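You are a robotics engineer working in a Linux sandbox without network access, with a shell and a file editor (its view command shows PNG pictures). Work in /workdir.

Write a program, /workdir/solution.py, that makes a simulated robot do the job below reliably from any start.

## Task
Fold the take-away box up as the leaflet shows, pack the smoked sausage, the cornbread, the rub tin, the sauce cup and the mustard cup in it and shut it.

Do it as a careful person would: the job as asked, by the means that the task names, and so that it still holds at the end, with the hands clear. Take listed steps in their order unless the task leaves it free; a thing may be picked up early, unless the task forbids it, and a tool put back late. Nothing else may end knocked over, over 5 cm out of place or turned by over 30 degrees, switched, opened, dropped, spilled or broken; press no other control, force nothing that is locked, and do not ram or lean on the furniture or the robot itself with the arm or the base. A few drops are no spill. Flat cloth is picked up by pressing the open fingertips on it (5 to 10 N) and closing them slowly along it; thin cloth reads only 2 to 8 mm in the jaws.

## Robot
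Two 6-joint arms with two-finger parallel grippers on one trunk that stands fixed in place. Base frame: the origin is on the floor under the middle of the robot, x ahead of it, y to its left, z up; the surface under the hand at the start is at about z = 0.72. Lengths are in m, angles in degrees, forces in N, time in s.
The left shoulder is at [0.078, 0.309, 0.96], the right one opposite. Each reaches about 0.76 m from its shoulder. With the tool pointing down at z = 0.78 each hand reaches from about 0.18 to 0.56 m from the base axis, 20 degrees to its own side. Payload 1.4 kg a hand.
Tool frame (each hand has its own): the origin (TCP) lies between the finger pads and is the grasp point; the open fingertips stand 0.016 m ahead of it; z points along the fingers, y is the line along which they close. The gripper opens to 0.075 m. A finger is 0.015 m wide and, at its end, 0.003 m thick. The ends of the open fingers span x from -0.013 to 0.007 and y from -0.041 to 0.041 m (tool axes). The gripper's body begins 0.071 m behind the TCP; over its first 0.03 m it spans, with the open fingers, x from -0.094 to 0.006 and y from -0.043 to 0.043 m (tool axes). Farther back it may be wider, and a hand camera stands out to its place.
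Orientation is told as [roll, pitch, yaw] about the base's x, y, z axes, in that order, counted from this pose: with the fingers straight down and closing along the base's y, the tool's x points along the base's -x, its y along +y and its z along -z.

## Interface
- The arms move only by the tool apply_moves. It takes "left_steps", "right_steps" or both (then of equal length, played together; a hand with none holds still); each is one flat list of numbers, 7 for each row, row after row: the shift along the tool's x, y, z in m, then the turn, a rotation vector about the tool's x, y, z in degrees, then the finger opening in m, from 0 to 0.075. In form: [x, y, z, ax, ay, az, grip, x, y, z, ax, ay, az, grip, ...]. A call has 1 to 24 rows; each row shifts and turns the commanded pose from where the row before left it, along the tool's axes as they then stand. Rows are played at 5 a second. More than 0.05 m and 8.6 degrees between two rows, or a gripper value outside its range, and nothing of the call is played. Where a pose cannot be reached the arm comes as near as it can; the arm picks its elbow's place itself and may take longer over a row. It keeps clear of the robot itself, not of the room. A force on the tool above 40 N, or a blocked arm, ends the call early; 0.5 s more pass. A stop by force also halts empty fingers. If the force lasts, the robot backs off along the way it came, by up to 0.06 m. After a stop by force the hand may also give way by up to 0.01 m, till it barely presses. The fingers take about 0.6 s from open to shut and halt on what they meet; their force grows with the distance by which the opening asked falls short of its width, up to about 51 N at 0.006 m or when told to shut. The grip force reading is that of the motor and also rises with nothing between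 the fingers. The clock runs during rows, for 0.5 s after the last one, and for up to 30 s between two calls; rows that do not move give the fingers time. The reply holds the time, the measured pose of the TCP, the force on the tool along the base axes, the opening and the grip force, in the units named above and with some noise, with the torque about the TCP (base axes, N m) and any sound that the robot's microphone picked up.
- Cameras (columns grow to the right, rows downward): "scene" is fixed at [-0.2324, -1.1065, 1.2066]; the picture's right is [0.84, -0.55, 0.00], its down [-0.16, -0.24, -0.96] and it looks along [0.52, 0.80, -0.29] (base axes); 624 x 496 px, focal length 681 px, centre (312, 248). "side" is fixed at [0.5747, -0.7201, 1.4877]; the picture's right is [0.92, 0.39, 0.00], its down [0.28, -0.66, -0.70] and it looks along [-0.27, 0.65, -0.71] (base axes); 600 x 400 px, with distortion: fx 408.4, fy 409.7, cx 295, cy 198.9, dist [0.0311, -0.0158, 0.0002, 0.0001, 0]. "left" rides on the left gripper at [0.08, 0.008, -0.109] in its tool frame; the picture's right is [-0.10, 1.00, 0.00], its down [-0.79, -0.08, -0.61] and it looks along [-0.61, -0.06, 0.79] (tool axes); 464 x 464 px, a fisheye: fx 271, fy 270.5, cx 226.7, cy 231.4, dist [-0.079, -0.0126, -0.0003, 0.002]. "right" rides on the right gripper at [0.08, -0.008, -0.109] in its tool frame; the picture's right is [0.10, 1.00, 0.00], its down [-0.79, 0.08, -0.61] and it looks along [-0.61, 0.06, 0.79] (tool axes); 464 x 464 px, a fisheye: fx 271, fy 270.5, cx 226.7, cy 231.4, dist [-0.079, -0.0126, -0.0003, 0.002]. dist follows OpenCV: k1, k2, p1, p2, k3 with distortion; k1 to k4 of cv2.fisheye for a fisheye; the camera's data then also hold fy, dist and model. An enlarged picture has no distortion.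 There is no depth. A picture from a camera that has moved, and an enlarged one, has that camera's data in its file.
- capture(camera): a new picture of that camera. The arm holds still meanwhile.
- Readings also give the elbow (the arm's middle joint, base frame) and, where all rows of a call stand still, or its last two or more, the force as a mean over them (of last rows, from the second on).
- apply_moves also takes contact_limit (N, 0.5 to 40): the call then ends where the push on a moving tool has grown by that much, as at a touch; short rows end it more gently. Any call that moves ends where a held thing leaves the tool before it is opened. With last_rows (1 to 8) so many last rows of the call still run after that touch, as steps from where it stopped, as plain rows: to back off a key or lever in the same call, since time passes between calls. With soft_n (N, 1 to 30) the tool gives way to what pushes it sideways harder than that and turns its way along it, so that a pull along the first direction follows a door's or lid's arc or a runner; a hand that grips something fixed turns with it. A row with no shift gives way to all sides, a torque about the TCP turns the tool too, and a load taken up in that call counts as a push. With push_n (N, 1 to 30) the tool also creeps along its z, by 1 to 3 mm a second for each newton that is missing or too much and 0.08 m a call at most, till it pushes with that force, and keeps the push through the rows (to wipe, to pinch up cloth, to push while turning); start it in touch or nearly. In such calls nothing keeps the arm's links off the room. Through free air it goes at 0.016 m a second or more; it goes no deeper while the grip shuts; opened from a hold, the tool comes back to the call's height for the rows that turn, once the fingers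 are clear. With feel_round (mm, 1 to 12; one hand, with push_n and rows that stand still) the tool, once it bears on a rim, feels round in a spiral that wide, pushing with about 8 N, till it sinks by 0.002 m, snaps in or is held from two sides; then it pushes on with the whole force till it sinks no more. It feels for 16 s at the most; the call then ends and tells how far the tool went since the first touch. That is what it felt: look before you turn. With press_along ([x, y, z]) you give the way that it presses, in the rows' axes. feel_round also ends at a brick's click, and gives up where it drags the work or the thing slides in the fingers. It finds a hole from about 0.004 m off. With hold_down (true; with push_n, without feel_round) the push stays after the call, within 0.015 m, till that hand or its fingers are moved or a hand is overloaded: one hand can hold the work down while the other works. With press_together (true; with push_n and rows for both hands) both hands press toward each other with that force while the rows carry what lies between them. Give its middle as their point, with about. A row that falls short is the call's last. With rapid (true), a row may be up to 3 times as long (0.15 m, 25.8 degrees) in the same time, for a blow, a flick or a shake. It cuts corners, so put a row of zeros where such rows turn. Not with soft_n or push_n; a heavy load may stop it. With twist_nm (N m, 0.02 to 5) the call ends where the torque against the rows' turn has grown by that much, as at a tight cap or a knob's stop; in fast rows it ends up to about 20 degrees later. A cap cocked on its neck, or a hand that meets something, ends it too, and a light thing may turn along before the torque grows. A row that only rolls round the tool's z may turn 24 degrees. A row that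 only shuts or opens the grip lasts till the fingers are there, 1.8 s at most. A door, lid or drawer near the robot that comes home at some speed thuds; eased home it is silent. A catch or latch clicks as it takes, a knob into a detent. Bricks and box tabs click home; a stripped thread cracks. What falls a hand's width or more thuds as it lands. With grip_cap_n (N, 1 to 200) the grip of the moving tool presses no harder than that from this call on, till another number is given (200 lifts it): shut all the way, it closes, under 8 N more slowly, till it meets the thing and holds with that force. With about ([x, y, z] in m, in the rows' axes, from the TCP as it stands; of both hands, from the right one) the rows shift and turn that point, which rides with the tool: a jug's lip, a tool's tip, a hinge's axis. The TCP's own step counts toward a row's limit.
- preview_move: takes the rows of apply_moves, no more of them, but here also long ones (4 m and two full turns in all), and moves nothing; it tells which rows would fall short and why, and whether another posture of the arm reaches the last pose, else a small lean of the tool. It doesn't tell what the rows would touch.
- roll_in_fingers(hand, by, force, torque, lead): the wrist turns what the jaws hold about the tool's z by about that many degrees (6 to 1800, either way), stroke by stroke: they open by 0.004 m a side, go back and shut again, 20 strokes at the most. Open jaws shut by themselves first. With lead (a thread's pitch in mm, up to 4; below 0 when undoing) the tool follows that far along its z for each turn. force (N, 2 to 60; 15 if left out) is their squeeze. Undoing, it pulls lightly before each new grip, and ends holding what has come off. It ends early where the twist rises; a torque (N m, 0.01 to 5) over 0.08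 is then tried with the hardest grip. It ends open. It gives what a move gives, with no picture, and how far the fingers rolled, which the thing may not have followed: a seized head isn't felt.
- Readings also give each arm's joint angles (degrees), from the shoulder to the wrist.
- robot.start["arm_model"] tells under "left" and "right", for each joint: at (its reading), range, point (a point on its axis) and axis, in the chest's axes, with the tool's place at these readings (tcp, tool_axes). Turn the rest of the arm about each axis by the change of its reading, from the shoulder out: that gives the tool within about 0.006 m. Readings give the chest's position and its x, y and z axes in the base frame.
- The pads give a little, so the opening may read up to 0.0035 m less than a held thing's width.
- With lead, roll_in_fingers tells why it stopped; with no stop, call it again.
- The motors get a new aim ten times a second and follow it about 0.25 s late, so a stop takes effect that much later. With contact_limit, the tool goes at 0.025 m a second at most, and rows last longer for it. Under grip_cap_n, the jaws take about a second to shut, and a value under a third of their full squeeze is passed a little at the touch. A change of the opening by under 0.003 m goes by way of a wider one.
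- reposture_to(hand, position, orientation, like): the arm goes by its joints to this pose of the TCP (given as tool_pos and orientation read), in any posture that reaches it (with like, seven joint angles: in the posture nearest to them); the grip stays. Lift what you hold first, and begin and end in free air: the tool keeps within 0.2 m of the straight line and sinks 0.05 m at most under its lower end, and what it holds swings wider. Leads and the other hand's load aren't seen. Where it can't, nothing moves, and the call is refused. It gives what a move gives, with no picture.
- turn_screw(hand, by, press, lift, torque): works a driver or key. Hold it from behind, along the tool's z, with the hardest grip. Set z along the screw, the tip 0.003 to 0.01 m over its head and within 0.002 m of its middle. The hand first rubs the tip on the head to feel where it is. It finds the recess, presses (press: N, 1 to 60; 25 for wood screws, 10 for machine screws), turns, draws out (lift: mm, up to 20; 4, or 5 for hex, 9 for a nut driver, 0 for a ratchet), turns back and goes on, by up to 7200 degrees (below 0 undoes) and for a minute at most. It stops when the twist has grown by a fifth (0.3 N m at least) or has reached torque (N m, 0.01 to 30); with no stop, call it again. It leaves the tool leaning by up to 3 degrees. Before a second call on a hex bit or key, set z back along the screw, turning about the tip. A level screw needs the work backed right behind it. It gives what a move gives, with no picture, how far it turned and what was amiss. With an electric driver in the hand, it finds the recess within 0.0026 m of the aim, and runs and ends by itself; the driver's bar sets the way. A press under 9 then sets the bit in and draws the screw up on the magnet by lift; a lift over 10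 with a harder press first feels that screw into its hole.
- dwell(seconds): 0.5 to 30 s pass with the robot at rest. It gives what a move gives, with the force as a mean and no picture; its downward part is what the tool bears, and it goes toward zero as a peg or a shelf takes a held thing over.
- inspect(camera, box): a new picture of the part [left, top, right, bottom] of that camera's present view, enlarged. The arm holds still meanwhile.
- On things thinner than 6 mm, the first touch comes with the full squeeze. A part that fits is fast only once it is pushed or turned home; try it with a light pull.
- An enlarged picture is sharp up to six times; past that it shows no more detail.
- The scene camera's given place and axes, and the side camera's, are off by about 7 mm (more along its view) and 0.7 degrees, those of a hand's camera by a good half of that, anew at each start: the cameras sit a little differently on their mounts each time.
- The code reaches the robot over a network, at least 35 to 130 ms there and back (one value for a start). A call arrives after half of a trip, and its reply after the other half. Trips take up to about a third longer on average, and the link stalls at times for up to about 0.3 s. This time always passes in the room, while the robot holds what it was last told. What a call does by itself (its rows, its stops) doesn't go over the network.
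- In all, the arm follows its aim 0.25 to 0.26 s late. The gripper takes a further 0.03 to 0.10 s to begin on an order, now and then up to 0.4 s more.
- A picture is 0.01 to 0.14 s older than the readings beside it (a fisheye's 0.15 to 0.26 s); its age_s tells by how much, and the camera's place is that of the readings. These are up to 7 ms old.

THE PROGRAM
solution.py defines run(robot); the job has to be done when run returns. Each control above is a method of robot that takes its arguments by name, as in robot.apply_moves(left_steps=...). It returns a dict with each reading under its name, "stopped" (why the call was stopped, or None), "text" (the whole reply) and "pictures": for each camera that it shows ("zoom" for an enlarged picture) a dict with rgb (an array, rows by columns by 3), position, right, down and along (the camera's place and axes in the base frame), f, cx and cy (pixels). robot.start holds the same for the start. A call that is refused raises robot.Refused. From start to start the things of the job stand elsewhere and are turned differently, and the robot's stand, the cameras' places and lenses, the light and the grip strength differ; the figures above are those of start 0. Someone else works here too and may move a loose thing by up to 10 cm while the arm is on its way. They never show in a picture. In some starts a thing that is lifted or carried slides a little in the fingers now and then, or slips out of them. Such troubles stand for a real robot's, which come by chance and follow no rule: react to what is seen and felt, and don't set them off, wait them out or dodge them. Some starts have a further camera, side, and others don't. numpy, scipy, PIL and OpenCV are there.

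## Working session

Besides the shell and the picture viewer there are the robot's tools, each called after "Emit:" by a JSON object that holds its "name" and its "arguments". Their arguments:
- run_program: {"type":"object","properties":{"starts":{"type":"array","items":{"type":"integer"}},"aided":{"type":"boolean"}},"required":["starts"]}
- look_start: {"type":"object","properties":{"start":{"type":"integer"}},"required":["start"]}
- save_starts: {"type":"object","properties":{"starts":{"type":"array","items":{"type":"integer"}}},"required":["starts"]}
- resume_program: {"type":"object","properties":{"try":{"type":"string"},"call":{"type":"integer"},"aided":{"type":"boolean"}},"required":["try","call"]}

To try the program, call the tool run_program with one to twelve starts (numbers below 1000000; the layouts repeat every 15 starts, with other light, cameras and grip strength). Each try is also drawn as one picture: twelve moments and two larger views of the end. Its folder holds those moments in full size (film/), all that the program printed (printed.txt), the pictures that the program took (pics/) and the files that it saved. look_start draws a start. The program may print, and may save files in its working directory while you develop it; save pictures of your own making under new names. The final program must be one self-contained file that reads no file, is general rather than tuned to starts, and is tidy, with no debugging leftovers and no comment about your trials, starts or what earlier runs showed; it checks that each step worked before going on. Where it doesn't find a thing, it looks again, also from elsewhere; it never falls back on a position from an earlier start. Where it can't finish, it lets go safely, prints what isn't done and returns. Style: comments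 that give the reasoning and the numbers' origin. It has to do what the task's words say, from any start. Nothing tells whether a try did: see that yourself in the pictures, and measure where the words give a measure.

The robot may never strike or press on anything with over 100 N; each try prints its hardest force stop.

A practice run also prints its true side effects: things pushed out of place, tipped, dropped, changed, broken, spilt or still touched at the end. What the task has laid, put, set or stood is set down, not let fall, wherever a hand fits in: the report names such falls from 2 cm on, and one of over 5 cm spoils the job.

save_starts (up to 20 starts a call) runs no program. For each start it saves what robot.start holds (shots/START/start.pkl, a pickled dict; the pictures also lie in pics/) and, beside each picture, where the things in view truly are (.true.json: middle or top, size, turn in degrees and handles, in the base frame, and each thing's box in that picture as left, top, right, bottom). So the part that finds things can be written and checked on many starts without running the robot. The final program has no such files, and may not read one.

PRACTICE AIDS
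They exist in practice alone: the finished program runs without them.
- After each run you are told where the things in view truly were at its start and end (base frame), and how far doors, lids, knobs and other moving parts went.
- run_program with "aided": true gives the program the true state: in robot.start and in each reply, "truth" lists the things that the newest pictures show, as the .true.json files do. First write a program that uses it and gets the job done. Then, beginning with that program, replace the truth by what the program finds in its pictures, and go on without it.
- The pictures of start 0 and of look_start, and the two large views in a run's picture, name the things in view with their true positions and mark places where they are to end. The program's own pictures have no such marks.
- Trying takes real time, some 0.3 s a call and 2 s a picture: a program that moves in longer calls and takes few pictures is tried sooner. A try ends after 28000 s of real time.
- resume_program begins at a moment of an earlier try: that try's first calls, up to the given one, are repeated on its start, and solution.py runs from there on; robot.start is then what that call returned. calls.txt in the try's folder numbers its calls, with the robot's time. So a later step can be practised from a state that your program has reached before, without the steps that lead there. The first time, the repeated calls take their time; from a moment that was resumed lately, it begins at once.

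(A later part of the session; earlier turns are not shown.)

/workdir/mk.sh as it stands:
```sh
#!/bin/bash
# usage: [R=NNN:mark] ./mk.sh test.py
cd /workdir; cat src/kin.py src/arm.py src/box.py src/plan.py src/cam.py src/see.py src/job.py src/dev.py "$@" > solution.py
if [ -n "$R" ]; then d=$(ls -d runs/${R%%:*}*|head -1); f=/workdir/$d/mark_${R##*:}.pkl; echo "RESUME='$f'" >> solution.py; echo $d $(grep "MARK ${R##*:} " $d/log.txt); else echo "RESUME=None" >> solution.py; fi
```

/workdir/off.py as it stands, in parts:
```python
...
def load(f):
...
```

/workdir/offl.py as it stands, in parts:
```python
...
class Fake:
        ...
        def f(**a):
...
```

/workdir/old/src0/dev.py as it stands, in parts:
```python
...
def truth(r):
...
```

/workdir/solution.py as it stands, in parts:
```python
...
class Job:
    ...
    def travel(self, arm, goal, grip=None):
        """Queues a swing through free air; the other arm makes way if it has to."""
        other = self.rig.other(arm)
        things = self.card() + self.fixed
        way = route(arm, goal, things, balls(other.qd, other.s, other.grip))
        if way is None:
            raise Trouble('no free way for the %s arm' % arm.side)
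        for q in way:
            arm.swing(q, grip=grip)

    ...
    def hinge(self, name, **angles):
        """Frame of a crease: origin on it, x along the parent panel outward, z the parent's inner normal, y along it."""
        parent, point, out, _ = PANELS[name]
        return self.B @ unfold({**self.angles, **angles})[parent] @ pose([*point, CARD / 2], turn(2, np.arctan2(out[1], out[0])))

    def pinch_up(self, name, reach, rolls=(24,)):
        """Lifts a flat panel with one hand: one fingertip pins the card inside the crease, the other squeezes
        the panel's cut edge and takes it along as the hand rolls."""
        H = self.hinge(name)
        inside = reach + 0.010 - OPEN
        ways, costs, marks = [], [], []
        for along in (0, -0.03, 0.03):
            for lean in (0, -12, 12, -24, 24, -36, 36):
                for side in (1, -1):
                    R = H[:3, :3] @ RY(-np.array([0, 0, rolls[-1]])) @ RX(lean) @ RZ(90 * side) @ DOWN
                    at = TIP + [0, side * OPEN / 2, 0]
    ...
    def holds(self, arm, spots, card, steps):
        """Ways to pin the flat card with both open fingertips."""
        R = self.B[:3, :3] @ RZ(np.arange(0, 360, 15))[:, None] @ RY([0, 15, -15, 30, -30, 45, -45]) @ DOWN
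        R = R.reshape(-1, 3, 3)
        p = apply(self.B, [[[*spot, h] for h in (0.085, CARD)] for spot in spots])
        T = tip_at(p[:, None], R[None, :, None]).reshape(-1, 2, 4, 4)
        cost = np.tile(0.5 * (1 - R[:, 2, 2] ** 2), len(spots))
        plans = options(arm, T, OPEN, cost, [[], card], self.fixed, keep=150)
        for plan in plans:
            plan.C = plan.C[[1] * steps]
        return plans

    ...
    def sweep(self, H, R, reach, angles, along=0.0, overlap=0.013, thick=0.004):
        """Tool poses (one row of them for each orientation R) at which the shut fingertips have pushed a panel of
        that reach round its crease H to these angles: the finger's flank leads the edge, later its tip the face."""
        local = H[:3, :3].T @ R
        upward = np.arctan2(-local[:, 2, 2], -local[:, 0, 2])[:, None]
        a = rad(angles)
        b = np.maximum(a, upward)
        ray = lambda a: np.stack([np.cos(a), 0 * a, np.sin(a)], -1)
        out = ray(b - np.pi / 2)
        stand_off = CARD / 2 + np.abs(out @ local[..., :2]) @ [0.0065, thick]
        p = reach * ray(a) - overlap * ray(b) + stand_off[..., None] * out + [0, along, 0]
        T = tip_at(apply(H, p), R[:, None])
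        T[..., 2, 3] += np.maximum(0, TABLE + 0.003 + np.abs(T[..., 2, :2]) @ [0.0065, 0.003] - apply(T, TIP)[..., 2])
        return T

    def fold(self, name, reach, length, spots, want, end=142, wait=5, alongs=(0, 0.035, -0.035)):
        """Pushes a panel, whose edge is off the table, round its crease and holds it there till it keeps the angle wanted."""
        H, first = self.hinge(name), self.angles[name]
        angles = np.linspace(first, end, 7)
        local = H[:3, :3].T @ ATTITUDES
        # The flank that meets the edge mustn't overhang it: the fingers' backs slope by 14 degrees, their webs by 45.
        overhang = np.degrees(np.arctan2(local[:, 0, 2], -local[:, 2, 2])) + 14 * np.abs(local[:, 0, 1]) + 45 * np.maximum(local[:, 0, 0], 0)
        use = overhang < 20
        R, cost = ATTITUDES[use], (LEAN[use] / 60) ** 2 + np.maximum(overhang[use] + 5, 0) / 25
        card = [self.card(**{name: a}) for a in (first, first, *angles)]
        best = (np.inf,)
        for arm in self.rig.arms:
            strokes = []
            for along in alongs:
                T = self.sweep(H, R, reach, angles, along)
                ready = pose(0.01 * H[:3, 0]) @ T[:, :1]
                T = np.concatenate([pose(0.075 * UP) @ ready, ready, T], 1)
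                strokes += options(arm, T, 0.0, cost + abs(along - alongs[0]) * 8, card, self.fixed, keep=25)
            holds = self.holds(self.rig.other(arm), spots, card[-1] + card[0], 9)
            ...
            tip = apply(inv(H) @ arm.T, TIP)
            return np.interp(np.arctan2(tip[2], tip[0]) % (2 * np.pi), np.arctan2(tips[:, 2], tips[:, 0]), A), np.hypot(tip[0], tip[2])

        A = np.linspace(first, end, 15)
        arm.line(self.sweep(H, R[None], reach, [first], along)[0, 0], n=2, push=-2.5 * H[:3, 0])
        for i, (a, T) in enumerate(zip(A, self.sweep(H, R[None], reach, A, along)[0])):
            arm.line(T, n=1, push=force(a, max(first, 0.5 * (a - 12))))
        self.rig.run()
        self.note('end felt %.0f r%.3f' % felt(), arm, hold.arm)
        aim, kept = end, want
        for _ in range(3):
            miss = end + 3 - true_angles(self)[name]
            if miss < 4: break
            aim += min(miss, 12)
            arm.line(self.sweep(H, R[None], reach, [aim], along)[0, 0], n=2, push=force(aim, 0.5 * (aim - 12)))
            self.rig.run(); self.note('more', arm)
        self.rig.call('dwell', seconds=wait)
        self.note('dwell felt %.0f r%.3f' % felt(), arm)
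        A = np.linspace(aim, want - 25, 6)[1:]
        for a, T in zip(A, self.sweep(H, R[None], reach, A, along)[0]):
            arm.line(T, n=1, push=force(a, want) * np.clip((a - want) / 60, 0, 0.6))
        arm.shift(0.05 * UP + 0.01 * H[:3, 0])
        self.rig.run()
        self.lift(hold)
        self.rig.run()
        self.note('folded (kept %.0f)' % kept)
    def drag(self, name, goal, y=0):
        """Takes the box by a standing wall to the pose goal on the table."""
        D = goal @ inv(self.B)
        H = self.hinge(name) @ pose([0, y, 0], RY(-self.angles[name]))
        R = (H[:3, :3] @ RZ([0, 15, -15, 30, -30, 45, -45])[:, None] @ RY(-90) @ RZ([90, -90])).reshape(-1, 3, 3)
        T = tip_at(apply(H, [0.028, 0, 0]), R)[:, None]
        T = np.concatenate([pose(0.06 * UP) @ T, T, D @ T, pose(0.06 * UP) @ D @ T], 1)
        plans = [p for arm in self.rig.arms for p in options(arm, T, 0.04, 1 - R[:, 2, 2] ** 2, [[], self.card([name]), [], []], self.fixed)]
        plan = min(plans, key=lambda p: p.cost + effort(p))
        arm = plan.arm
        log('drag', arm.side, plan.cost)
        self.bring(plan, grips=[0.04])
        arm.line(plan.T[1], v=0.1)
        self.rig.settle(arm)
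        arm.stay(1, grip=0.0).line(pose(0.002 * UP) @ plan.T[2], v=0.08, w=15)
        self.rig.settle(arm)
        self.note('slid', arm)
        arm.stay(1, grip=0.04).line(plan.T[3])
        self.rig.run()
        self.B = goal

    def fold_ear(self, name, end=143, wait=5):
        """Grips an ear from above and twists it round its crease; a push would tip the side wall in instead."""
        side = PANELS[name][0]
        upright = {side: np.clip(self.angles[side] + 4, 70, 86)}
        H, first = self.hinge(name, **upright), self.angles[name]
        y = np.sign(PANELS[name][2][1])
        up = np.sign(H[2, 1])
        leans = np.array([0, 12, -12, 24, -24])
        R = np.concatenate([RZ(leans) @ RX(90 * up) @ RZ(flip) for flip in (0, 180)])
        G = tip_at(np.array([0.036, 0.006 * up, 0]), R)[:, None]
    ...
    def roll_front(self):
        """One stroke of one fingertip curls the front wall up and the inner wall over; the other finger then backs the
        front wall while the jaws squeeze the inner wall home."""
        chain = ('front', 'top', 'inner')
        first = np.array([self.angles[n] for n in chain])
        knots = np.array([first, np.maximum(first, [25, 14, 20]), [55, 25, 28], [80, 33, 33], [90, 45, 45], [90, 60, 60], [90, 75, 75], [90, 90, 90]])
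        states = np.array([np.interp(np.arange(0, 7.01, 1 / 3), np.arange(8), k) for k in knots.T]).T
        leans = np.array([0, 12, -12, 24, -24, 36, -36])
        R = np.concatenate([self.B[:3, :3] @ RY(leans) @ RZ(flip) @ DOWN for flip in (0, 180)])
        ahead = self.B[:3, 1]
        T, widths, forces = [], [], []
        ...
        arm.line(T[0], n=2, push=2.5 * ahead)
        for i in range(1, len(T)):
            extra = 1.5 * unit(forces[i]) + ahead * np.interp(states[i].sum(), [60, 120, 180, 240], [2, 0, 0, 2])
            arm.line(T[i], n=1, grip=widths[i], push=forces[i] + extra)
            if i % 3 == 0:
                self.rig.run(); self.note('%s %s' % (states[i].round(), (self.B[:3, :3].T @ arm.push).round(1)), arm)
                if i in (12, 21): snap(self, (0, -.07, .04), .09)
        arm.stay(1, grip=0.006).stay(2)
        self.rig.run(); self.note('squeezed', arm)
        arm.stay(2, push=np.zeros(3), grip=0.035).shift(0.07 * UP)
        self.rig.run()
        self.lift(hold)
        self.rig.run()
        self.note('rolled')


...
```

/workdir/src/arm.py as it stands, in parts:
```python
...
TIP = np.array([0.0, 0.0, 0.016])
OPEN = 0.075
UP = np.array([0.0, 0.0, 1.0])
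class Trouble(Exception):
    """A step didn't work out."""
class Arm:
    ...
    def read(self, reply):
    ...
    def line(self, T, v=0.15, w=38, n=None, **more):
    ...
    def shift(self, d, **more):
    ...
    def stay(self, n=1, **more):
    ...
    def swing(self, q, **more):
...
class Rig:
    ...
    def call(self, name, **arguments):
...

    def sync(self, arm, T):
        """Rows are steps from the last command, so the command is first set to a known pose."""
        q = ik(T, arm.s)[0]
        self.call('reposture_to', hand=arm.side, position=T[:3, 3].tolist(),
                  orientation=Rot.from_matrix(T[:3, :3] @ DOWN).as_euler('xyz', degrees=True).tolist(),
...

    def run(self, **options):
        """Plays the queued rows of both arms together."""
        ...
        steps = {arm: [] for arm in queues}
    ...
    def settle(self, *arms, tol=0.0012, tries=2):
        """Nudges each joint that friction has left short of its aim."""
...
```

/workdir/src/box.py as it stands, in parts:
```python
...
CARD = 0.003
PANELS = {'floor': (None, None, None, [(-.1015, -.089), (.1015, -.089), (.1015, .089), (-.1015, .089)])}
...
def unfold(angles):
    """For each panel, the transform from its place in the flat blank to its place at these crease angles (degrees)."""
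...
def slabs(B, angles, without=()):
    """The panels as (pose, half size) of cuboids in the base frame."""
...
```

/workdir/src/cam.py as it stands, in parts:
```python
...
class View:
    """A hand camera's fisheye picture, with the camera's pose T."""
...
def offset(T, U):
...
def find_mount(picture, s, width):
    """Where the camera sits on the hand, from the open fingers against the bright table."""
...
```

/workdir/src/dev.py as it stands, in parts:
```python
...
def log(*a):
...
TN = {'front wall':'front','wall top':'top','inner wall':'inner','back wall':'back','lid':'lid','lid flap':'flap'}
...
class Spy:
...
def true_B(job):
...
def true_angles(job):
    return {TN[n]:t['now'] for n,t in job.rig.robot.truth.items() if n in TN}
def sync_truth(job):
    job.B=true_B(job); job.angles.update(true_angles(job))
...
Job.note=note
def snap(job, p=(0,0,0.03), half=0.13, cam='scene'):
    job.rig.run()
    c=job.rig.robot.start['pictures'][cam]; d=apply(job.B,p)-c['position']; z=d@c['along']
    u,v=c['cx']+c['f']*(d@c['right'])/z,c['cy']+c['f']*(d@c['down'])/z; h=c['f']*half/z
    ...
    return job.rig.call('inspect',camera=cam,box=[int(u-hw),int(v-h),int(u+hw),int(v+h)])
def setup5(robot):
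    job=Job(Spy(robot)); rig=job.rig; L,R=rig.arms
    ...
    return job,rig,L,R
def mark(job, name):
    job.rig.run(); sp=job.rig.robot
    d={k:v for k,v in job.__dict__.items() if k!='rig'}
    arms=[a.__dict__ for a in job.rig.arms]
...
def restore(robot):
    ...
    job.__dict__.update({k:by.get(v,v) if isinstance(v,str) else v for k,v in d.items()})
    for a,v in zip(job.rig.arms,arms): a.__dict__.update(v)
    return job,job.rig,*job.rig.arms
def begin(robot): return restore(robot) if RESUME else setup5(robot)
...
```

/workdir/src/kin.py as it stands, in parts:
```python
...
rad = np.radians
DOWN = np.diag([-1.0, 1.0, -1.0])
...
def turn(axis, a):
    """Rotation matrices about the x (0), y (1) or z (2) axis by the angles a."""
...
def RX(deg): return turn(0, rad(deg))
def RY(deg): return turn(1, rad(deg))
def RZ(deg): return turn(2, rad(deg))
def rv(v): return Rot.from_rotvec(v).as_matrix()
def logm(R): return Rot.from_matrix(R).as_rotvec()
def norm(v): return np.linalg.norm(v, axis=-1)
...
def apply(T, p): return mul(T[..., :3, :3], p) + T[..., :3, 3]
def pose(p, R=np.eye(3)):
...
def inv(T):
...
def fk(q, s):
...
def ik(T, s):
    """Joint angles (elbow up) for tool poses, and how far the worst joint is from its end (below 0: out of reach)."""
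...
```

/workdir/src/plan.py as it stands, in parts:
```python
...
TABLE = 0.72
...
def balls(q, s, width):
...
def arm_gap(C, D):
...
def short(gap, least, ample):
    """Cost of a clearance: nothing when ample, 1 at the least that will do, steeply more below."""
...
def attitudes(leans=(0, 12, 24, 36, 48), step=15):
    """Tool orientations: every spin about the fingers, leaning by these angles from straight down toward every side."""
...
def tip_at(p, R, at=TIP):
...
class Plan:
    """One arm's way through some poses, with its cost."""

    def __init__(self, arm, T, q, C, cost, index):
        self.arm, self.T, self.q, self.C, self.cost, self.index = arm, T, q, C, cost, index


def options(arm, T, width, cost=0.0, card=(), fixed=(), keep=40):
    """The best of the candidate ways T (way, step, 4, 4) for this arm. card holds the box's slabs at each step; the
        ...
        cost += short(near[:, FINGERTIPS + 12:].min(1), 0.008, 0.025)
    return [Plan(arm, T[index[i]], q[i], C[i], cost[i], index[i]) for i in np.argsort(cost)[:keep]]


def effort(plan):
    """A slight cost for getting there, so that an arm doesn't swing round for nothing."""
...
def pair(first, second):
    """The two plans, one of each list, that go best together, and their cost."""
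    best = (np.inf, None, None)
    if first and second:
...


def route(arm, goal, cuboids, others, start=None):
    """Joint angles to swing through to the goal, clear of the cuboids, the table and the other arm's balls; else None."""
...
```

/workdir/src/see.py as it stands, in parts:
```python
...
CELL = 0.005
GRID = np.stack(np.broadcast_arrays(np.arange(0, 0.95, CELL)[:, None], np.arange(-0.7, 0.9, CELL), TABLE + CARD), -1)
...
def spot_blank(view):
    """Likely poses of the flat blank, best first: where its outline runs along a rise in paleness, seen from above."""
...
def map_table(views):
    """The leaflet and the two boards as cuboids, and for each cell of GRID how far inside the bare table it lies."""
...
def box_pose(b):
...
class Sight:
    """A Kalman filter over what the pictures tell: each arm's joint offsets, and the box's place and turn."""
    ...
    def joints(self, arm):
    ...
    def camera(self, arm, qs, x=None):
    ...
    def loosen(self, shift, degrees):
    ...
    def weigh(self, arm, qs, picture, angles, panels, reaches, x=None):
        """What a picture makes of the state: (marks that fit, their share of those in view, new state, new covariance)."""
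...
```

View /workdir/tmp/a.png

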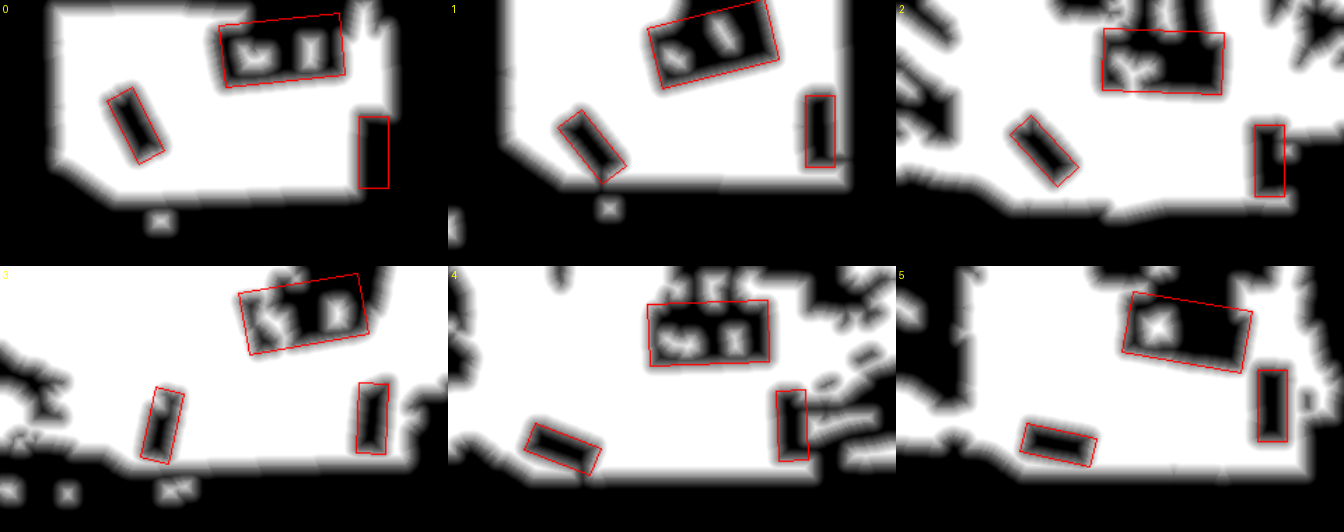

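```bash
cd /workdir; cp src/job.py old/job1.py; cp src/dev.py old/dev1.py
cat > src/job.py <<'E'


# ---------------------------------------------------------------- getting about and looking

ATTITUDES = attitudes()
LEAN = np.degrees(np.arccos(np.clip(-ATTITUDES[:, 2, 2], -1, 1)))
NEAR, FAR = (0.007, 0.004, 0.002), (0.02, 0.012, 0.007, 0.004, 0.002)


class Bench:
    """The two arms, and what is known of the box and the things round it."""

    def __init__(self, robot):
        self.rig = Rig(robot)
        self.sight = Sight(self.rig.arms)
        self.B = np.eye(4)
        self.angles = {name: 0.0 for name in PANELS if name != 'floor'}
        self.fixed, self.bare = [], None

    def card(self, without=(), **angles):
        return slabs(self.B, {**self.angles, **angles}, without)

    def hinge(self, name, **angles):
        """Frame of a crease: origin on it, x along the parent panel outward, z the parent's inner normal, y along it."""
        parent, point, out, _ = PANELS[name]
        return self.B @ unfold({**self.angles, **angles})[parent] @ pose([*point, CARD / 2], turn(2, np.arctan2(out[1], out[0])))

    def inland(self, p):
        """How far inside the bare table these points lie."""
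        cells = np.clip(np.rint((p[..., :2] - GRID[0, 0, :2]) / CELL).astype(int), 0, np.array(self.bare.shape) - 1)
        return self.bare[cells[..., 0], cells[..., 1]]

    def home(self, arm):
        return ik(pose([0.3, -0.36 * arm.s, 0.95], DOWN), arm.s)[0]

    def travel(self, arm, goal, grip=None):
        other = self.rig.other(arm)
        way = route(arm, goal, self.card() + self.fixed, balls(other.qd, other.s, other.grip))
        if way is None:
            raise Trouble('no free way for the %s arm' % arm.side)
        for q in way:
            arm.swing(q, grip=grip)
        self.rig.run()

    def bring(self, *plans):
        """Takes the arms to the first poses of their plans; an arm without one makes way if it has to."""
        rig = self.rig
        rig.run()
        things = self.card() + self.fixed
        now = {arm: balls(arm.qd, arm.s, arm.grip) for arm in rig.arms}
        goal, grips = {plan.arm: plan.q[0] for plan in plans}, {plan.arm: plan.grip for plan in plans}
        for arm in rig.arms:
            if arm not in goal and arm_gap(now[arm], plans[0].C).min() < 0.05:
                goal[arm] = self.home(arm)
        for order in ([*goal], [*goal][::-1]):
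            where, ways = dict(now), []
            for arm in order:
                there = balls(goal[arm], arm.s, grips.get(arm, arm.grip))
                ways.append(route(arm, goal[arm], things, where[rig.other(arm)]) if arm_gap(there, where[rig.other(arm)]) > 0.01 else None)
                where[arm] = there
                if ways[-1] is None:
                    break
            else:
                for arm, way in zip(order, ways):
                    for q in way:
                        arm.swing(q, grip=grips.get(arm))
                    rig.run()
                return
        for arm in sorted(rig.arms, key=lambda arm: -arm.aim[2, 3]):
            self.travel(arm, self.home(arm))
        for plan in plans:
            self.travel(plan.arm, plan.q[0], plan.grip)

    def shot(self, arm):
        # A fisheye picture is up to 0.26 s old, so the arm has to have stood still that long.
        if arm.rows:
            arm.stay()
        self.rig.run()
        picture = self.rig.call('capture', camera=arm.side)['pictures'][arm.side]
        return arm, arm.qs, picture

    def believe(self, x, P):
        self.sight.x, self.sight.P, self.B = x, P, box_pose(x[12:])
        for arm in self.rig.arms:
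            off = x[self.sight.joints(arm)]
            arm.qd, arm.off = arm.qd + off - arm.off, off

    def known(self):
        """The panels whose place follows from the floor's: those still flat, and the locked front wall."""
        places = unfold(self.angles)
        return [name for name in PANELS if places[name][2, 2] > 0.9999 and abs(places[name][2, 3]) < 1e-3]

    def use(self, shot, least=18):
        """Refines the state with a picture, if the box shows in it about where it is expected."""
        for reaches in (NEAR, FAR, (0.04, 0.028) + FAR):
            count, share, x, P = self.sight.weigh(*shot, self.angles, self.known(), reaches)
            if count >= least and share > 0.7:
                break
        self.looked(shot, count, share, x)
        if count >= least and share > 0.7:
            self.believe(x, P)
            return True
        return False

    def look(self, arm):
        self.sight.loosen(0.002, 0.6)
        shot = self.shot(arm)
        return shot if self.use(shot) else None

    def lookout(self, arm, inward, height=1.05):
        """A pose high over the table, turned that many degrees toward the other arm."""
        R = RZ(inward * arm.s)
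        return pose(np.array([0.06, -0.3 * arm.s, height]) + 0.3 * R[:, 0], R @ RY(-12) @ DOWN)

    def survey(self):
        """Finds the cameras' mounts, the blank, the joints' offsets and what else stands on the table."""
        rig, sight = self.rig, self.sight
        shots = [(arm, arm.qs, rig.robot.start['pictures'][arm.side]) for arm in rig.arms]
        rig.sync(rig.left, [self.lookout(rig.left, a, h) for h in (1.05, 1.0) for a in (-28, -10, 10)])
        rig.sync(rig.right, [self.lookout(rig.right, a, h) for h in (1.05, 1.0) for a in (-28, -10, 10)])
        for rounds in (((-28, 38), (38, -28)), ((0, 12), (-50, 55))):
            for turns in rounds:
                for arm, inward in zip(rig.arms, turns):
                    arm.swing(ik(self.lookout(arm, inward), arm.s)[0])
                shots += [self.shot(arm) for arm in rig.arms]
            for arm in rig.arms:
                mounts = [find_mount(picture, arm.s, arm.width) for by, _, picture in shots if by is arm]
                sight.mounts[arm.s] = max(mounts, key=lambda mount: mount[1])[0]
            guesses = [(shot, np.r_[sight.x[:12], place]) for shot in shots[2:] for place in spot_blank(View(shot[2], sight.camera(*shot[:2])))]
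            fits = [sight.weigh(*shot, {}, list(PANELS), FAR, x) + (shot,) for shot, x in guesses]
            count, share, x, P, first = max(fits, key=lambda fit: fit[0] * fit[1] ** 2)
            if count > 70 and share > 0.75:
                break
        else:
            raise Trouble('the blank is not to be seen')
        self.believe(x, P)
        left = [shot for shot in shots[::-1] if shot is not first]
        for least in (70, 25):
            left = [shot for shot in left if not self.use(shot, least)]
        self.views = [View(picture, sight.camera(arm, qs)) for arm, qs, picture in shots]
        self.fixed, self.bare = map_table(self.views)


# ---------------------------------------------------------------- folding

CREASE = 0.0233
REACH = {'side': 0.053, 'inner': 0.0507, 'wing': 0.045, 'flap': 0.046}
LENGTH = {'side': 0.171, 'wing': 0.155, 'flap': 0.19}
NOTHING = (np.inf,)


class Folder(Bench):
    def holds(self, arm, spots, card, steps):
        """Ways to pin the flat card with both open fingertips."""
        R = (self.B[:3, :3] @ RZ(np.arange(0, 360, 15))[:, None] @ RY([0, 15, -15, 30, -30, 45, -45]) @ DOWN).reshape(-1, 3, 3)
        p = apply(self.B, [[[*spot, h] for h in (0.085, CARD)] for spot in spots])
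        T = tip_at(p[:, None], R[None, :, None]).reshape(-1, 2, 4, 4)
        cost = np.tile(0.5 * (1 - R[:, 2, 2] ** 2), len(spots)) + np.repeat(short(self.inland(p[:, 1]), 0.045, 0.06), len(R))
        plans = options(arm, T, OPEN, cost, [[], card], self.fixed, keep=150, frame=self.B)
        for plan in plans:
            plan.C = plan.C[[1] * steps]
        return plans

    def press(self, plan, force=15):
        self.look(plan.arm)
        T = self.B @ plan.T[1]
        plan.arm.line(pose(0.01 * UP) @ T).line(T, v=0.04).stay(3, push=-force * UP, at=TIP)

    def lift(self, plan):
        plan.arm.stay(2, push=np.zeros(3)).line(self.B @ plan.T[0])
        self.rig.run()

    def plan_pinch(self, name, roll=36):
        H = self.hinge(name)
        inside = REACH[name.rstrip('+-')] + 0.010 - OPEN
        ways, costs = [], []
        for along in (0, -0.03, 0.03):
            bare = short(self.inland(apply(H, [inside + OPEN, along, 0])), 0.002, 0.012)
            for lean in (0, -12, 12, -24, 24, -36, 36):
                for side in (1, -1):
                    R = H[:3, :3] @ RY([0, 0, -roll]) @ RX(lean) @ RZ(90 * side) @ DOWN
                    ways.append(tip_at(apply(H, [[inside, along, h] for h in (0.07, 0, 0)]), R, TIP + [0, side * OPEN / 2, 0]))
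                    costs.append((lean / 30) ** 2 + abs(along) * 5 + bare)
        plans = [p for arm in self.rig.arms for p in options(arm, np.array(ways), OPEN, np.array(costs), [self.card()] * 3, self.fixed, frame=self.B)]
        return min(((p.cost + effort(p), p) for p in plans), key=lambda b: b[0], default=NOTHING)

    def pinch_up(self, name, plan, roll=36):
        """Lifts a flat panel with one hand: one fingertip pins the card inside the crease, the other squeezes
        the panel's cut edge and takes it along as the hand rolls."""
        arm, side = plan.arm, 1 - 2 * (plan.index % 2)
        self.bring(plan)
        self.look(arm)
        H, T, inner = self.hinge(name), self.B @ plan.T[1], TIP + [0, side * OPEN / 2, 0]
        arm.line(pose(0.02 * UP) @ T)
        self.rig.settle(arm)
        arm.line(tip_at(apply(T, inner), rv(rad(2.3) * H[:3, 1]) @ T[:3, :3], inner), v=0.04)
        arm.stay(3, push=-11 * UP, at=TIP + 0.3 * (inner - TIP)).stay(1)
        arm.grip = REACH[name.rstrip('+-')] - 0.008
        arm.stay(4)
        self.rig.run(grip_cap_n=13)
        self.note('shut', arm)
        at = TIP + [0, side * arm.width / 2, 0]
        spot, R = apply(arm.aim, at), arm.aim[:3, :3]
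        arm.stay(3, push=-14 * UP)
        for a in np.r_[1.5, 3, 4.5, 6, np.linspace(6, roll, 9)[1:]]:
            arm.line(tip_at(spot, rv(-rad(a) * H[:3, 1]) @ R, at), n=1, at=TIP + min(a / 6, 1) * (at - TIP))
        self.rig.run()
        self.note('rolled', arm)
        held = arm.squeeze > 3
        if held:
            self.rig.call('dwell', seconds=3)
        arm.grip = OPEN
        arm.stay(2, push=np.zeros(3)).shift(0.015 * UP + 0.008 * H[:3, 0])
        self.rig.run(grip_cap_n=200)
        arm.line(self.B @ plan.T[0])
        self.measure(arm, name)

    def sweep(self, H, R, reach, angles, along=0.0, overlap=0.013, thick=0.004):
        """Tool poses (one row of them for each orientation R) at which the shut fingertips have pushed a panel of
        that reach round its crease H to these angles: the finger's flank leads the edge, later its tip the face."""
        local = H[:3, :3].T @ R
        upward = np.arctan2(-local[:, 2, 2], -local[:, 0, 2])[:, None]
        a = rad(angles)
        b = np.maximum(a, upward)
        ray = lambda a: np.stack([np.cos(a), 0 * a, np.sin(a)], -1)
        out = ray(b - np.pi / 2)
        stand_off = CARD / 2 + np.abs(out @ local[..., :2]) @ [0.0065, thick]
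        p = reach * ray(a) - overlap * ray(b) + stand_off[..., None] * out + [0, along, 0]
        T = tip_at(apply(H, p), R[:, None])
        T[..., 2, 3] += np.maximum(0, TABLE + 0.003 + np.abs(T[..., 2, :2]) @ [0.0065, 0.003] - apply(T, TIP)[..., 2])
        return T

    def plan_fold(self, name, end):
        H, reach = self.hinge(name), REACH[name.rstrip('+-')]
        angles = np.linspace(max(self.angles[name], 12), end, 7)
        local = H[:3, :3].T @ ATTITUDES
        # The flank that meets the edge mustn't overhang it: the fingers' backs slope by 14 degrees, their webs by 45.
        overhang = np.degrees(np.arctan2(local[:, 0, 2], -local[:, 2, 2])) + 14 * np.abs(local[:, 0, 1]) + 45 * np.maximum(local[:, 0, 0], 0)
        use = overhang < 20
        R, cost = ATTITUDES[use], (LEAN[use] / 60) ** 2 + np.maximum(overhang[use] + 5, 0) / 25
        card = [self.card(**{name: a}) for a in angles[[0, 0, *range(7)]]]
        spots = apply(inv(self.B) @ H, [(-d, y, 0) for d in (0.1, 0.135) for y in (-0.045, 0, 0.045)])[:, :2]
        best = NOTHING
        for arm in self.rig.arms:
            strokes = []
            for along in (0, 0.035, -0.035):
                T = self.sweep(H, R, reach, angles, along)
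                ready = pose(0.01 * H[:3, 0]) @ T[:, :1]
                T = np.concatenate([pose(0.075 * UP) @ ready, ready, T], 1)
                strokes += options(arm, T, 0.0, cost + abs(along) * 8, card, self.fixed, keep=25, frame=self.B)
            if strokes and min(p.cost for p in strokes) < best[0]:
                best = min(best, pair(strokes, self.holds(self.rig.other(arm), spots, card[-1] + card[0], 9)), key=lambda b: b[0])
        return best

    def fold(self, name, stroke, hold, end, wait=7):
        """Pushes a panel, whose edge is off the table, round its crease and holds it there while the crease sets."""
        arm, reach, length = stroke.arm, REACH[name.rstrip('+-')], LENGTH[name.rstrip('+-')]
        self.bring(hold, stroke)
        self.press(hold)
        self.measure(arm, name)
        H, first, kept = self.hinge(name), self.angles[name], 0.64 * (end - 8)
        R, along = (self.B @ stroke.T[2])[:3, :3], apply(inv(H) @ self.B @ stroke.T[2], TIP)[1]
        at = lambda angles: self.sweep(H, R[None], reach, angles, along)[0]
        ready = pose(0.01 * H[:3, 0]) @ at([first])[0]
        arm.line(pose(0.012 * UP) @ ready).line(ready, v=0.04)
        self.rig.settle(arm)
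        self.note('ready', arm, hold.arm)

        def force(a, kept):
            need = CREASE * length * (a - kept) / (reach - 0.013 * (a > 90))
            up = min(90 - a, np.interp(a, [20, 60, 90], [35, 25, 0]))
            return H[:3, :3] @ [-np.cos(rad(up)), 0, np.sin(rad(up))] * (1.5 + need / max(np.sin(rad(a + up)), 0.7))

        def felt():
            A = np.arange(60, 181.0)
            tips, tip = apply(inv(H) @ at(A), TIP), apply(inv(H) @ arm.T, TIP)
            return np.interp(np.arctan2(tip[2], tip[0]) % (2 * np.pi), np.arctan2(tips[:, 2], tips[:, 0]), A)

        A = np.linspace(first, end, 15)
        arm.line(at([first])[0], n=2, push=-2.5 * H[:3, 0])
        for a, T in zip(A, at(A)):
            arm.line(T, n=1, push=force(a, max(first, 0.5 * (a - 12))))
        self.rig.run()
        self.note('end felt %.0f' % felt(), arm, hold.arm)
        aim = end
        for _ in range(3):
            miss = end - felt()
            if miss < 3:
                break
            aim += min(miss, 12)
            arm.line(at([aim])[0], n=2, push=force(aim, 0.5 * (aim - 12)))
            self.rig.run()
            self.note('more felt %.0f' % felt(), arm)
        self.rig.call('dwell', seconds=wait)
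        self.note('dwell felt %.0f' % felt(), arm)
        A = np.linspace(aim, kept - 12, 6)[1:]
        for a, T in zip(A, at(A)):
            arm.line(T, n=1, push=force(a, kept) * np.clip((a - kept) / 60, 0, 0.6))
        arm.shift(0.06 * UP + 0.01 * H[:3, 0])
        self.rig.run()
        self.lift(hold)
        self.angles[name] = kept
        self.measure(arm, name)
        self.measure(hold.arm, name)

    def plan_drag(self, goal):
        D, plans = goal @ inv(self.B), []
        for name in ('side+', 'side-'):
            if self.angles[name] > 60:
                H = self.hinge(name) @ pose([0, 0, 0], RY(-self.angles[name]))
                R = (H[:3, :3] @ RZ([0, 15, -15, 30, -30, 45, -45])[:, None] @ RY(-90) @ RZ([90, -90])).reshape(-1, 3, 3)
                T = tip_at(apply(H, [0.028, 0, 0]), R)[:, None]
                T = np.concatenate([pose(0.06 * UP) @ T, T, D @ T, pose(0.06 * UP) @ D @ T], 1)
                plans += [p for arm in self.rig.arms
                          for p in options(arm, T, 0.04, 1 - R[:, 2, 2] ** 2, [[], self.card([name]), [], []], self.fixed, frame=self.B)]
        return min(((p.cost + effort(p), p) for p in plans), key=lambda b: b[0], default=NOTHING)

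    def drag(self, plan, goal):
        """Takes the box by a standing wall to the pose goal on the table."""
        arm = plan.arm
        self.bring(plan)
        self.look(arm)
        arm.line(self.B @ plan.T[1], v=0.1)
        self.rig.settle(arm)
        arm.stay(1, grip=0.0).line(pose(0.002 * UP) @ goal @ plan.T[1], v=0.08, w=15)
        self.rig.settle(arm)
        self.note('slid', arm)
        arm.stay(1, grip=0.04).line(goal @ plan.T[0])
        self.believe(np.r_[self.sight.x[:12], goal[:2, 3], np.arctan2(goal[1, 0], goal[0, 0])], self.sight.P)
        self.sight.loosen(0.01, 3)
        self.look(arm)

    def ear_grip(self, name, lean, flip):
        """The ear's crease, and the tool's pose on the ear in that frame."""
        side = PANELS[name][0]
        H = self.hinge(name, **{side: np.clip(self.angles[side] + 2, 70, 86)})
        up = np.sign(H[2, 1])
        return H, tip_at(np.array([0.036, 0.006 * up, 0]), RZ(lean) @ RX(90 * up) @ RZ(flip))

    def plan_ear(self, name, end=143):
        leans, flips = np.tile([0, 12, -12, 24, -24], 2), np.repeat([0, 180], 5)
        H, G = self.ear_grip(name, leans, flips)
        first = self.angles[name]
        T = H @ pose([0, 0, 0], RY(-np.linspace(first + 15, end, 6))) @ G[:, None]
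        T = np.concatenate([pose(0.05 * UP) @ T[:, :1], T], 1)
        card, best = [self.card([name])] * 7, NOTHING
        spots = [(0, -np.sign(PANELS[name][2][1]) * d) for d in (0.03, 0.12, 0.17)]
        for arm in self.rig.arms:
            twists = options(arm, T, np.r_[0.04, 0.04, [0.003] * 5], (leans / 40) ** 2, card, self.fixed, frame=self.B)
            for twist in twists:
                twist.choice = leans[twist.index], flips[twist.index]
            best = min(best, pair(twists, self.holds(self.rig.other(arm), spots, card[0], 7) if twists else []), key=lambda b: b[0])
        return best

    def fold_ear(self, name, twist, hold, end=143):
        """Grips an ear from above and twists it round its crease; a push would tip the side wall in instead."""
        arm = twist.arm
        self.bring(hold, twist)
        self.press(hold, 10)
        self.measure(arm, name)
        (H, G), first = self.ear_grip(name, *twist.choice), self.angles[name]
        at = lambda a: H @ pose([0, 0, 0], RY(-a)) @ G
        arm.line(tip_at(apply(at(first + 5), TIP), at(first + 15)[:3, :3]), v=0.1)
        self.rig.settle(arm)
        self.note('ready', arm, hold.arm)
        arm.line(at(first + 15), n=3, grip=0.0).stay(1)
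        for a in np.linspace(first + 15, end, 20)[1:]:
            arm.line(at(a), n=1)
        self.rig.run()
        self.note('twisted', arm)
        self.rig.call('dwell', seconds=4)
        for a in np.linspace(end, 80, 9)[1:]:
            arm.line(at(a), n=1)
        arm.stay(1, grip=0.025).shift(0.05 * UP)
        self.rig.run()
        self.lift(hold)
        self.angles[name] = 82
        self.measure(arm, name)

    def curl(self, R):
        """The stroke that rolls the front wall over: for each orientation R the tool's poses, and the openings, pushes and angles."""
        chain = ('front', 'top', 'inner')
        first = np.array([self.angles[n] for n in chain])
        knots = np.array([first, np.maximum(first, [25, 14, 20]), [55, 25, 28], [80, 33, 33], [90, 45, 45], [90, 60, 60], [90, 75, 75], [90, 90, 90]])
        states = np.array([np.interp(np.arange(0, 7.01, 1 / 3), np.arange(8), k) for k in knots.T]).T
        ahead, T, widths, forces = self.B[:3, 1], [], [], []
        for state in states:
            angles = dict(zip(chain, state))
            lead = self.sweep(self.hinge('inner', **angles), R, REACH['inner'], [state[2]], thick=0.0015)[:, 0]
            tip = apply(lead[0], TIP)
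            backed = apply(inv(self.B), tip)[1] - 0.0015 + 0.0905
            widths.append(np.interp(state.sum(), [70, 135], [0, 0.05]) if state.sum() < 190 else backed)
            T.append(pose(-ahead * (widths[-1] / 2 + 0.0015)) @ lead)
            # The force at the tip that best balances the three creases' moments.
            hinges = [self.hinge(n, **angles) for n in chain]
            levers = np.array([np.cross(tip - H[:3, 3], H[:3, 1]) for H in hinges])
            moments = CREASE * 0.2 * (state - np.maximum(first, 0.5 * (state - 12)))
            force = np.linalg.solve(levers.T @ levers + 2e-4 * np.eye(3), levers.T @ moments)
            forces.append(force + 1.5 * force / (norm(force) + 1e-9) + ahead * np.interp(state.sum(), [60, 120, 180, 240], [2, 0, 0, 2]))
        return np.stack(T, 1), np.array(widths), forces, states

    def plan_front(self):
        leans = np.array([0, 12, -12, 24, -24, 36, -36])
        T, widths = self.curl(np.concatenate([self.B[:3, :3] @ RY(leans) @ RZ(flip) @ DOWN for flip in (0, 180)]))[:2]
        ready = pose(-0.008 * self.B[:3, 1]) @ T[:, :1]
        ways = np.concatenate([pose(0.07 * UP) @ ready, ready, T[:, ::3]], 1)
        card, best = [self.card(('front', 'top', 'inner'))] * 10, NOTHING
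        for arm in self.rig.arms:
            strokes = options(arm, ways, np.r_[0, 0, widths[::3]], np.tile((leans / 40) ** 2, 2), card, self.fixed, frame=self.B)
            holds = self.holds(self.rig.other(arm), [(x, y) for x in (0, 0.03, -0.03) for y in (0.02, 0.04)], card[0], 10)
            best = min(best, pair(strokes, holds), key=lambda b: b[0])
        return best

    def roll_front(self, stroke, hold):
        """One stroke of one fingertip curls the front wall up and the inner wall over; the other finger then backs the
        front wall while the jaws squeeze the inner wall home."""
        arm = stroke.arm
        self.bring(hold, stroke)
        self.press(hold)
        self.measure(arm, 'inner')
        (T,), widths, forces, states = self.curl((self.B @ stroke.T[2])[None, :3, :3])
        ahead = self.B[:3, 1]
        ready = pose(-0.008 * ahead) @ T[0]
        arm.line(pose(0.012 * UP) @ ready).line(ready, v=0.04)
        self.rig.settle(arm)
        self.note('ready', arm, hold.arm)
        arm.line(T[0], n=2, push=2.5 * ahead)
        for i in range(1, len(T)):
            arm.line(T[i], n=1, grip=widths[i], push=forces[i])
            if i % 3 == 0:
                self.rig.run(); self.note('%s %s' % (states[i].round(), (self.B[:3, :3].T @ arm.push).round(1)), arm)
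                if i in (12, 21): snap(self, (0, -.07, .04), .09)
        arm.stay(1, grip=0.006).stay(2)
        self.rig.run(); self.note('squeezed', arm)
        arm.stay(2, push=np.zeros(3), grip=0.035).shift(0.07 * UP)
        self.rig.run()
        self.lift(hold)
        self.measure(arm, 'inner')
E
python - <<'E'
s=open('src/plan.py').read()
s=s.replace('''    def __init__(self, arm, T, q, C, cost, index):
        self.arm, self.T, self.q, self.C, self.cost, self.index = arm, T, q, C, cost, index''','''    def __init__(self, arm, T, q, C, cost, index, grip):
        self.arm, self.T, self.q, self.C, self.cost, self.index, self.grip = arm, T, q, C, cost, index, grip''')
s=s.replace("keep=40):","keep=40, frame=np.eye(4)):").replace("Plan(arm, T[index[i]], q[i], C[i], cost[i], index[i]) for","Plan(arm, inv(frame) @ T[index[i]], q[i], C[i], cost[i], index[i], np.ravel(width)[0]) for")
s=s.replace("best = (np.inf, None, None)","best = (np.inf,)")
open('src/plan.py','w').write(s)
s=open('src/arm.py').read()
a=s.index('    def sync(');b=s.index('    def run(')
s=s[:a]+'''    def sync(self, arm, poses):
        """Rows are steps from the last command, so the command is first set to a known pose: the first that is granted."""
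        for T in poses:
            q = ik(T, arm.s)[0]
            try:
                self.call('reposture_to', hand=arm.side, position=T[:3, 3].tolist(), like=np.insert(np.degrees(q), 2, 0).tolist(),
                          orientation=Rot.from_matrix(T[:3, :3] @ DOWN).as_euler('xyz', degrees=True).tolist())
            except self.robot.Refused:
                log('refused', arm.side, T[:3, 3])
                continue
            arm.qc, arm.qd, arm.dir, arm.push, arm.rows = q, q + arm.off, np.zeros(6), np.zeros(3), []
            return
        raise Trouble('the %s arm finds no way to a first pose' % arm.side)

'''+s[b:]
open('src/arm.py','w').write(s)
s=open('src/dev.py').read()
a=s.index('def sync_truth');b=s.index('def snap')
s=s[:a]+'''Job=Folder
def note(job, tag='', *arms):
    sp=job.rig.robot; B=job.B; o=[]; mm=lambda v:','.join('%.0f'%(x*1e3) for x in v)
    for a in arms:
        T=inv(B)@a.T; c=apply(T,TIP); h=T[:3,1]*a.width/2
        o.append('%s %s e %s F %s w%.0f g%.0f'%(a.side[0],mm(c) if a.width<.012 else mm(c-h)+'/'+mm(c+h),mm(c-apply(inv(B)@a.aim,TIP)),mm(B[:3,:3].T@a.force/1e3),a.width*1e3,a.squeeze))
    ang={TN[n]:t['now'] for n,t in sp.fresh.items() if n in TN}; seen=job.__dict__.setdefault('_seen',{})
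    ch={n:v for n,v in ang.items() if abs(v-seen.get(n,0))>.9}; seen.update(ch); tail=''
    if 'box' in sp.fresh:
        b=sp.truth['box']; d=inv(job.__dict__.get('_B',true_B(job)))@true_B(job); y=np.degrees(logm(d[:3,:3])[2])
        if norm(d[:2,3])>.0015 or abs(y)>1.1: tail='| dB %s %.0f'%(mm(d[:2,3]),y); job._B=true_B(job)
        job.__dict__.setdefault('_B',true_B(job))
        if b['tilt']>0 or b['centre'][2]>.7225: tail+=' z%.0f t%.0f'%((b['centre'][2]-.721)*1e3,b['tilt'])
    log('%d t%.0f'%(sp.n,job.rig.t),tag,*o,'|',' '.join('%s=%.0f'%(n.replace(' ear','E'),v) for n,v in ch.items()),tail,*sp.heard); sp.heard=[]
Bench.note=note
_LOOKS=open('looks.pkl','wb')
def looked(job,shot,count,share,x):
    arm,qs,pic=shot; sp=job.rig.robot; S=job.sight; tip=lambda x:inv(box_pose(x[12:]))@fk(qs+x[S.joints(arm)],arm.s)
    d=offset(tip(S.x),tip(x))
    if count<30 or share<.75 or norm(d[:3])>.004: log('  look',arm.side[0],count,'%.2f'%share,(d[:3]*1e3).round(),np.degrees(d[3:]).round(1))
    pickle.dump(dict(n=sp.n,side=arm.side,qs=qs,pic=pic,x0=S.x,P0=S.P,x=x,mounts=S.mounts,angles=dict(job.angles),true=true_angles(job),fresh=[TN[n] for n in sp.fresh if n in TN],name=job.__dict__.get('_name'),count=count,share=share,truth=sp.truth),_LOOKS); _LOOKS.flush(); job._name=None
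Bench.looked=looked
def measure(job,arm,name):
    job.sight.loosen(.002,.6); shot=job.shot(arm); job._name=name
    job.angles.update({n:(v if abs(v)>1.5 else 0) for n,v in true_angles(job).items()}); job.use(shot); job.note('measure '+name)
Bench.measure=measure
'''+s[b:]
a=s.index('def setup5');b=s.index('def mark')
s=s[:a]+'''def setup(robot):
    job=Job(Spy(robot)); job.survey(); job.note('survey %s %s'%(job.sight.x[12:].round(3),np.degrees(job.sight.x[:12]).round(1))); return job,job.rig,*job.rig.arms
'''+s[b:]
s=s.replace("d={k:v for k,v in job.__dict__.items() if k!='rig'}","d={k:v for k,v in job.__dict__.items() if k not in('rig','sight')}; d['S']=(job.sight.x,job.sight.P,job.sight.mounts)")
s=s.replace("    for a,v in zip(job.rig.arms,arms)","    job.sight.x,job.sight.P,job.sight.mounts=job.S\n    for a,v in zip(job.rig.arms,arms)").replace("setup5(robot)","setup(robot)")
open('src/dev.py','w').write(s)
E
cat > t14.py <<'E'
def go(job,what,best):
    log('PLAN',what,'%.2f'%best[0],[(p.arm.side[0],round(p.cost,2)) for p in best[1:]])
    if best[0]>30: raise Trouble('no plan '+what)
    return best[1:]
def safe(job,f):
    try: f()
    except Trouble as e:
        log('TROUBLE',e)
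        if 'no plan' in str(e): raise
        for a in job.rig.arms:
            if a.T[2,3]<.8: a.stay(2,grip=max(a.grip,.04),push=np.zeros(3)).shift(.07*UP)
        job.rig.run(grip_cap_n=200); job.measure(job.rig.right,'floor')
def up(job,name,least=11):
    for i in range(5):
        if job.angles[name]+(job.angles['top'] if name=='inner' else 0)>least: return
        if i<4: safe(job,lambda:job.pinch_up(name,*go(job,'pinch '+name,job.plan_pinch(name))))
    raise Trouble('no lift '+name)
def main(robot):
    job,rig,L,R=begin(robot); st=job.__dict__.get('stage',0)
    def crease(name,end,least):
        for i in range(3):
            up(job,name); safe(job,lambda:job.fold(name,*go(job,'fold '+name,job.plan_fold(name,end)),end))
            if job.angles[name]>least: return
        raise Trouble('no fold '+name)
    def drag(goal): job.drag(*go(job,'drag',job.plan_drag(goal)),goal)
    def ear(n):
        for i in range(2):
            if job.angles[n]<60: safe(job,lambda:job.fold_ear(n,*go(job,n,job.plan_ear(n))))
    def front():
        up(job,'inner',9); job.roll_front(*go(job,'front',job.plan_front())); assert job.angles['inner']>80
    steps=[lambda:crease('side+',150,85),lambda:drag(pose([.385,job.B[1,3],.72],RZ(180))),lambda:crease('side-',150,85)]+[lambda n=n:ear(n) for n in ('front ear+','front ear-','back ear+','back ear-')]
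    steps+=[front,lambda:drag(pose([0,.1,0])@job.B),lambda:crease('flap',155,90),lambda:crease('wing+',140,75),lambda:crease('wing-',140,75)]
    for i in range(st,len(steps)):
        steps[i]()
        if i in (7,8,11): snap(job,half=.2)
        job.stage=i+1; mark(job,'s%d'%(i+1))
E
./mk.sh t14.py; cat offl.py
```

```text
# offline dry run: fake robot that follows commands exactly; usage: python3 offl.py (after mk.sh with R=)
import sys,os,pickle,numpy as np
os.chdir('/tmp'); src=open('/workdir/solution.py').read(); g={}; exec(src,g)
class Fake:
    class Refused(Exception): pass
    def __init__(s): s.start=pickle.load(open(g['RESUME'],'rb'))[3]; s.start.pop('truth',None); s.t=0
    def __getattr__(s,n):
        def f(**a):
            s.t+=a.get('seconds',0)+max([len(v)/35+.5 for k,v in a.items() if 'steps' in k],default=0)
            for arm in g['_job'].rig.arms: arm.qs=arm.qd-arm.off; arm.width=arm.grip
            return {'stopped':None,'text':'','t':s.t}
        return f
r0=g['restore']
def restore(robot):
    o=r0(robot); g['_job']=o[0]; return o
g['restore']=restore; g['mark']=lambda *a:None; g['Job'].note=lambda *a:None; g['log']=print
import time; t=time.time(); f=Fake(); g['main'](f); print('cpu %.1f sim %.0f'%(time.time()-t,f.t))
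```

```bash
cd /workdir; cat > offl.py <<'E'
# offline dry run of solution.py: survey on saved pictures, then a fake robot that follows commands exactly. usage: offl.py survey.pkl
import sys,os,pickle,time,numpy as np
f=os.path.abspath(sys.argv[1]); os.chdir('/tmp'); g={}; exec(open('/workdir/solution.py').read(),g)
st,tr,out=pickle.load(open(f,'rb')); out=list(out); g['log']=print
class Fake:
    class Refused(Exception): pass
    start=st; t=0
    def __getattr__(s,n):
        def f(**a):
            s.t+=a.get('seconds',0)+max([len(v)/35+.5 for k,v in a.items() if 'steps' in k],default=0)
            for arm in JOB[0].rig.arms: arm.qs=arm.qd-arm.off; arm.width=arm.grip; arm.squeeze=10
            return {'stopped':None,'text':'','t':s.t}
        return f
JOB=[]; B=g['Bench']; i0=B.__init__; use0=B.use
def init(s,r): i0(s,r); JOB.append(s)
def shot(s,arm):
    s.rig.run()
    if out: _,q,p=out.pop(0); return arm,q,p
    return arm,arm.qs,None
def measure(s,arm,name):
    s.rig.run(); who=sys._getframe(1).f_code.co_name
    if who=='pinch_up': s.angles[name]=14
    if who=='roll_front' and arm.grip>.02: s.angles.update(front=90,top=90,inner=90)
B.__init__=init; B.shot=shot; B.use=lambda s,shot,*a:shot[2] is None or use0(s,shot,*a); B.measure=measure; B.note=B.looked=lambda *a:None
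g['mark']=g['snap']=lambda *a,**k:None; g['RESUME']=None
t=time.time(); F=Fake(); g['main'](F); print('cpu %.1f sim %.0f'%(time.time()-t,F.t))
E
python offl.py runs/037_start20/survey.pkl 2>&1 | tail -30
```

```text
PLAN pinch side+ 0.26 [('l', np.float64(0.16))]
PLAN fold side+ 1.32 [('l', np.float64(0.65)), ('r', np.float64(0.03))]
PLAN drag 0.04 [('l', np.float64(0.0))]
PLAN pinch side- 0.68 [('r', np.float64(0.53))]
PLAN fold side- 1.94 [('r', np.float64(1.4)), ('l', np.float64(0.0))]
PLAN front ear+ 0.24 [('l', np.float64(0.09)), ('r', np.float64(0.0))]
PLAN front ear- 0.29 [('l', np.float64(0.09)), ('r', np.float64(0.0))]
PLAN back ear+ 0.26 [('r', np.float64(0.0)), ('l', np.float64(0.0))]
PLAN back ear- 0.29 [('r', np.float64(0.09)), ('l', np.float64(0.0))]
PLAN pinch inner 3.62 [('l', np.float64(3.55))]
PLAN front 5.16 [('l', np.float64(0.09)), ('r', np.float64(0.65))]
PLAN drag 0.05 [('r', np.float64(0.0))]
PLAN pinch flap 0.11 [('r', np.float64(0.0))]
PLAN fold flap 0.45 [('r', np.float64(0.17)), ('l', np.float64(0.03))]
PLAN pinch wing+ 0.50 [('r', np.float64(0.4))]
PLAN fold wing+ 15.91 [('r', np.float64(15.34)), ('l', np.float64(0.13))]
PLAN pinch wing- 0.35 [('r', np.float64(0.0))]
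PLAN fold wing- 1.38 [('r', np.float64(0.96)), ('l', np.float64(0.03))]
cpu 22.1 sim 359
```

```bash
cd /workdir; sed -i "s/round(p.cost,2)/float(round(p.cost,2))/" t14.py; ./mk.sh t14.py
```

```text
(no output)
```

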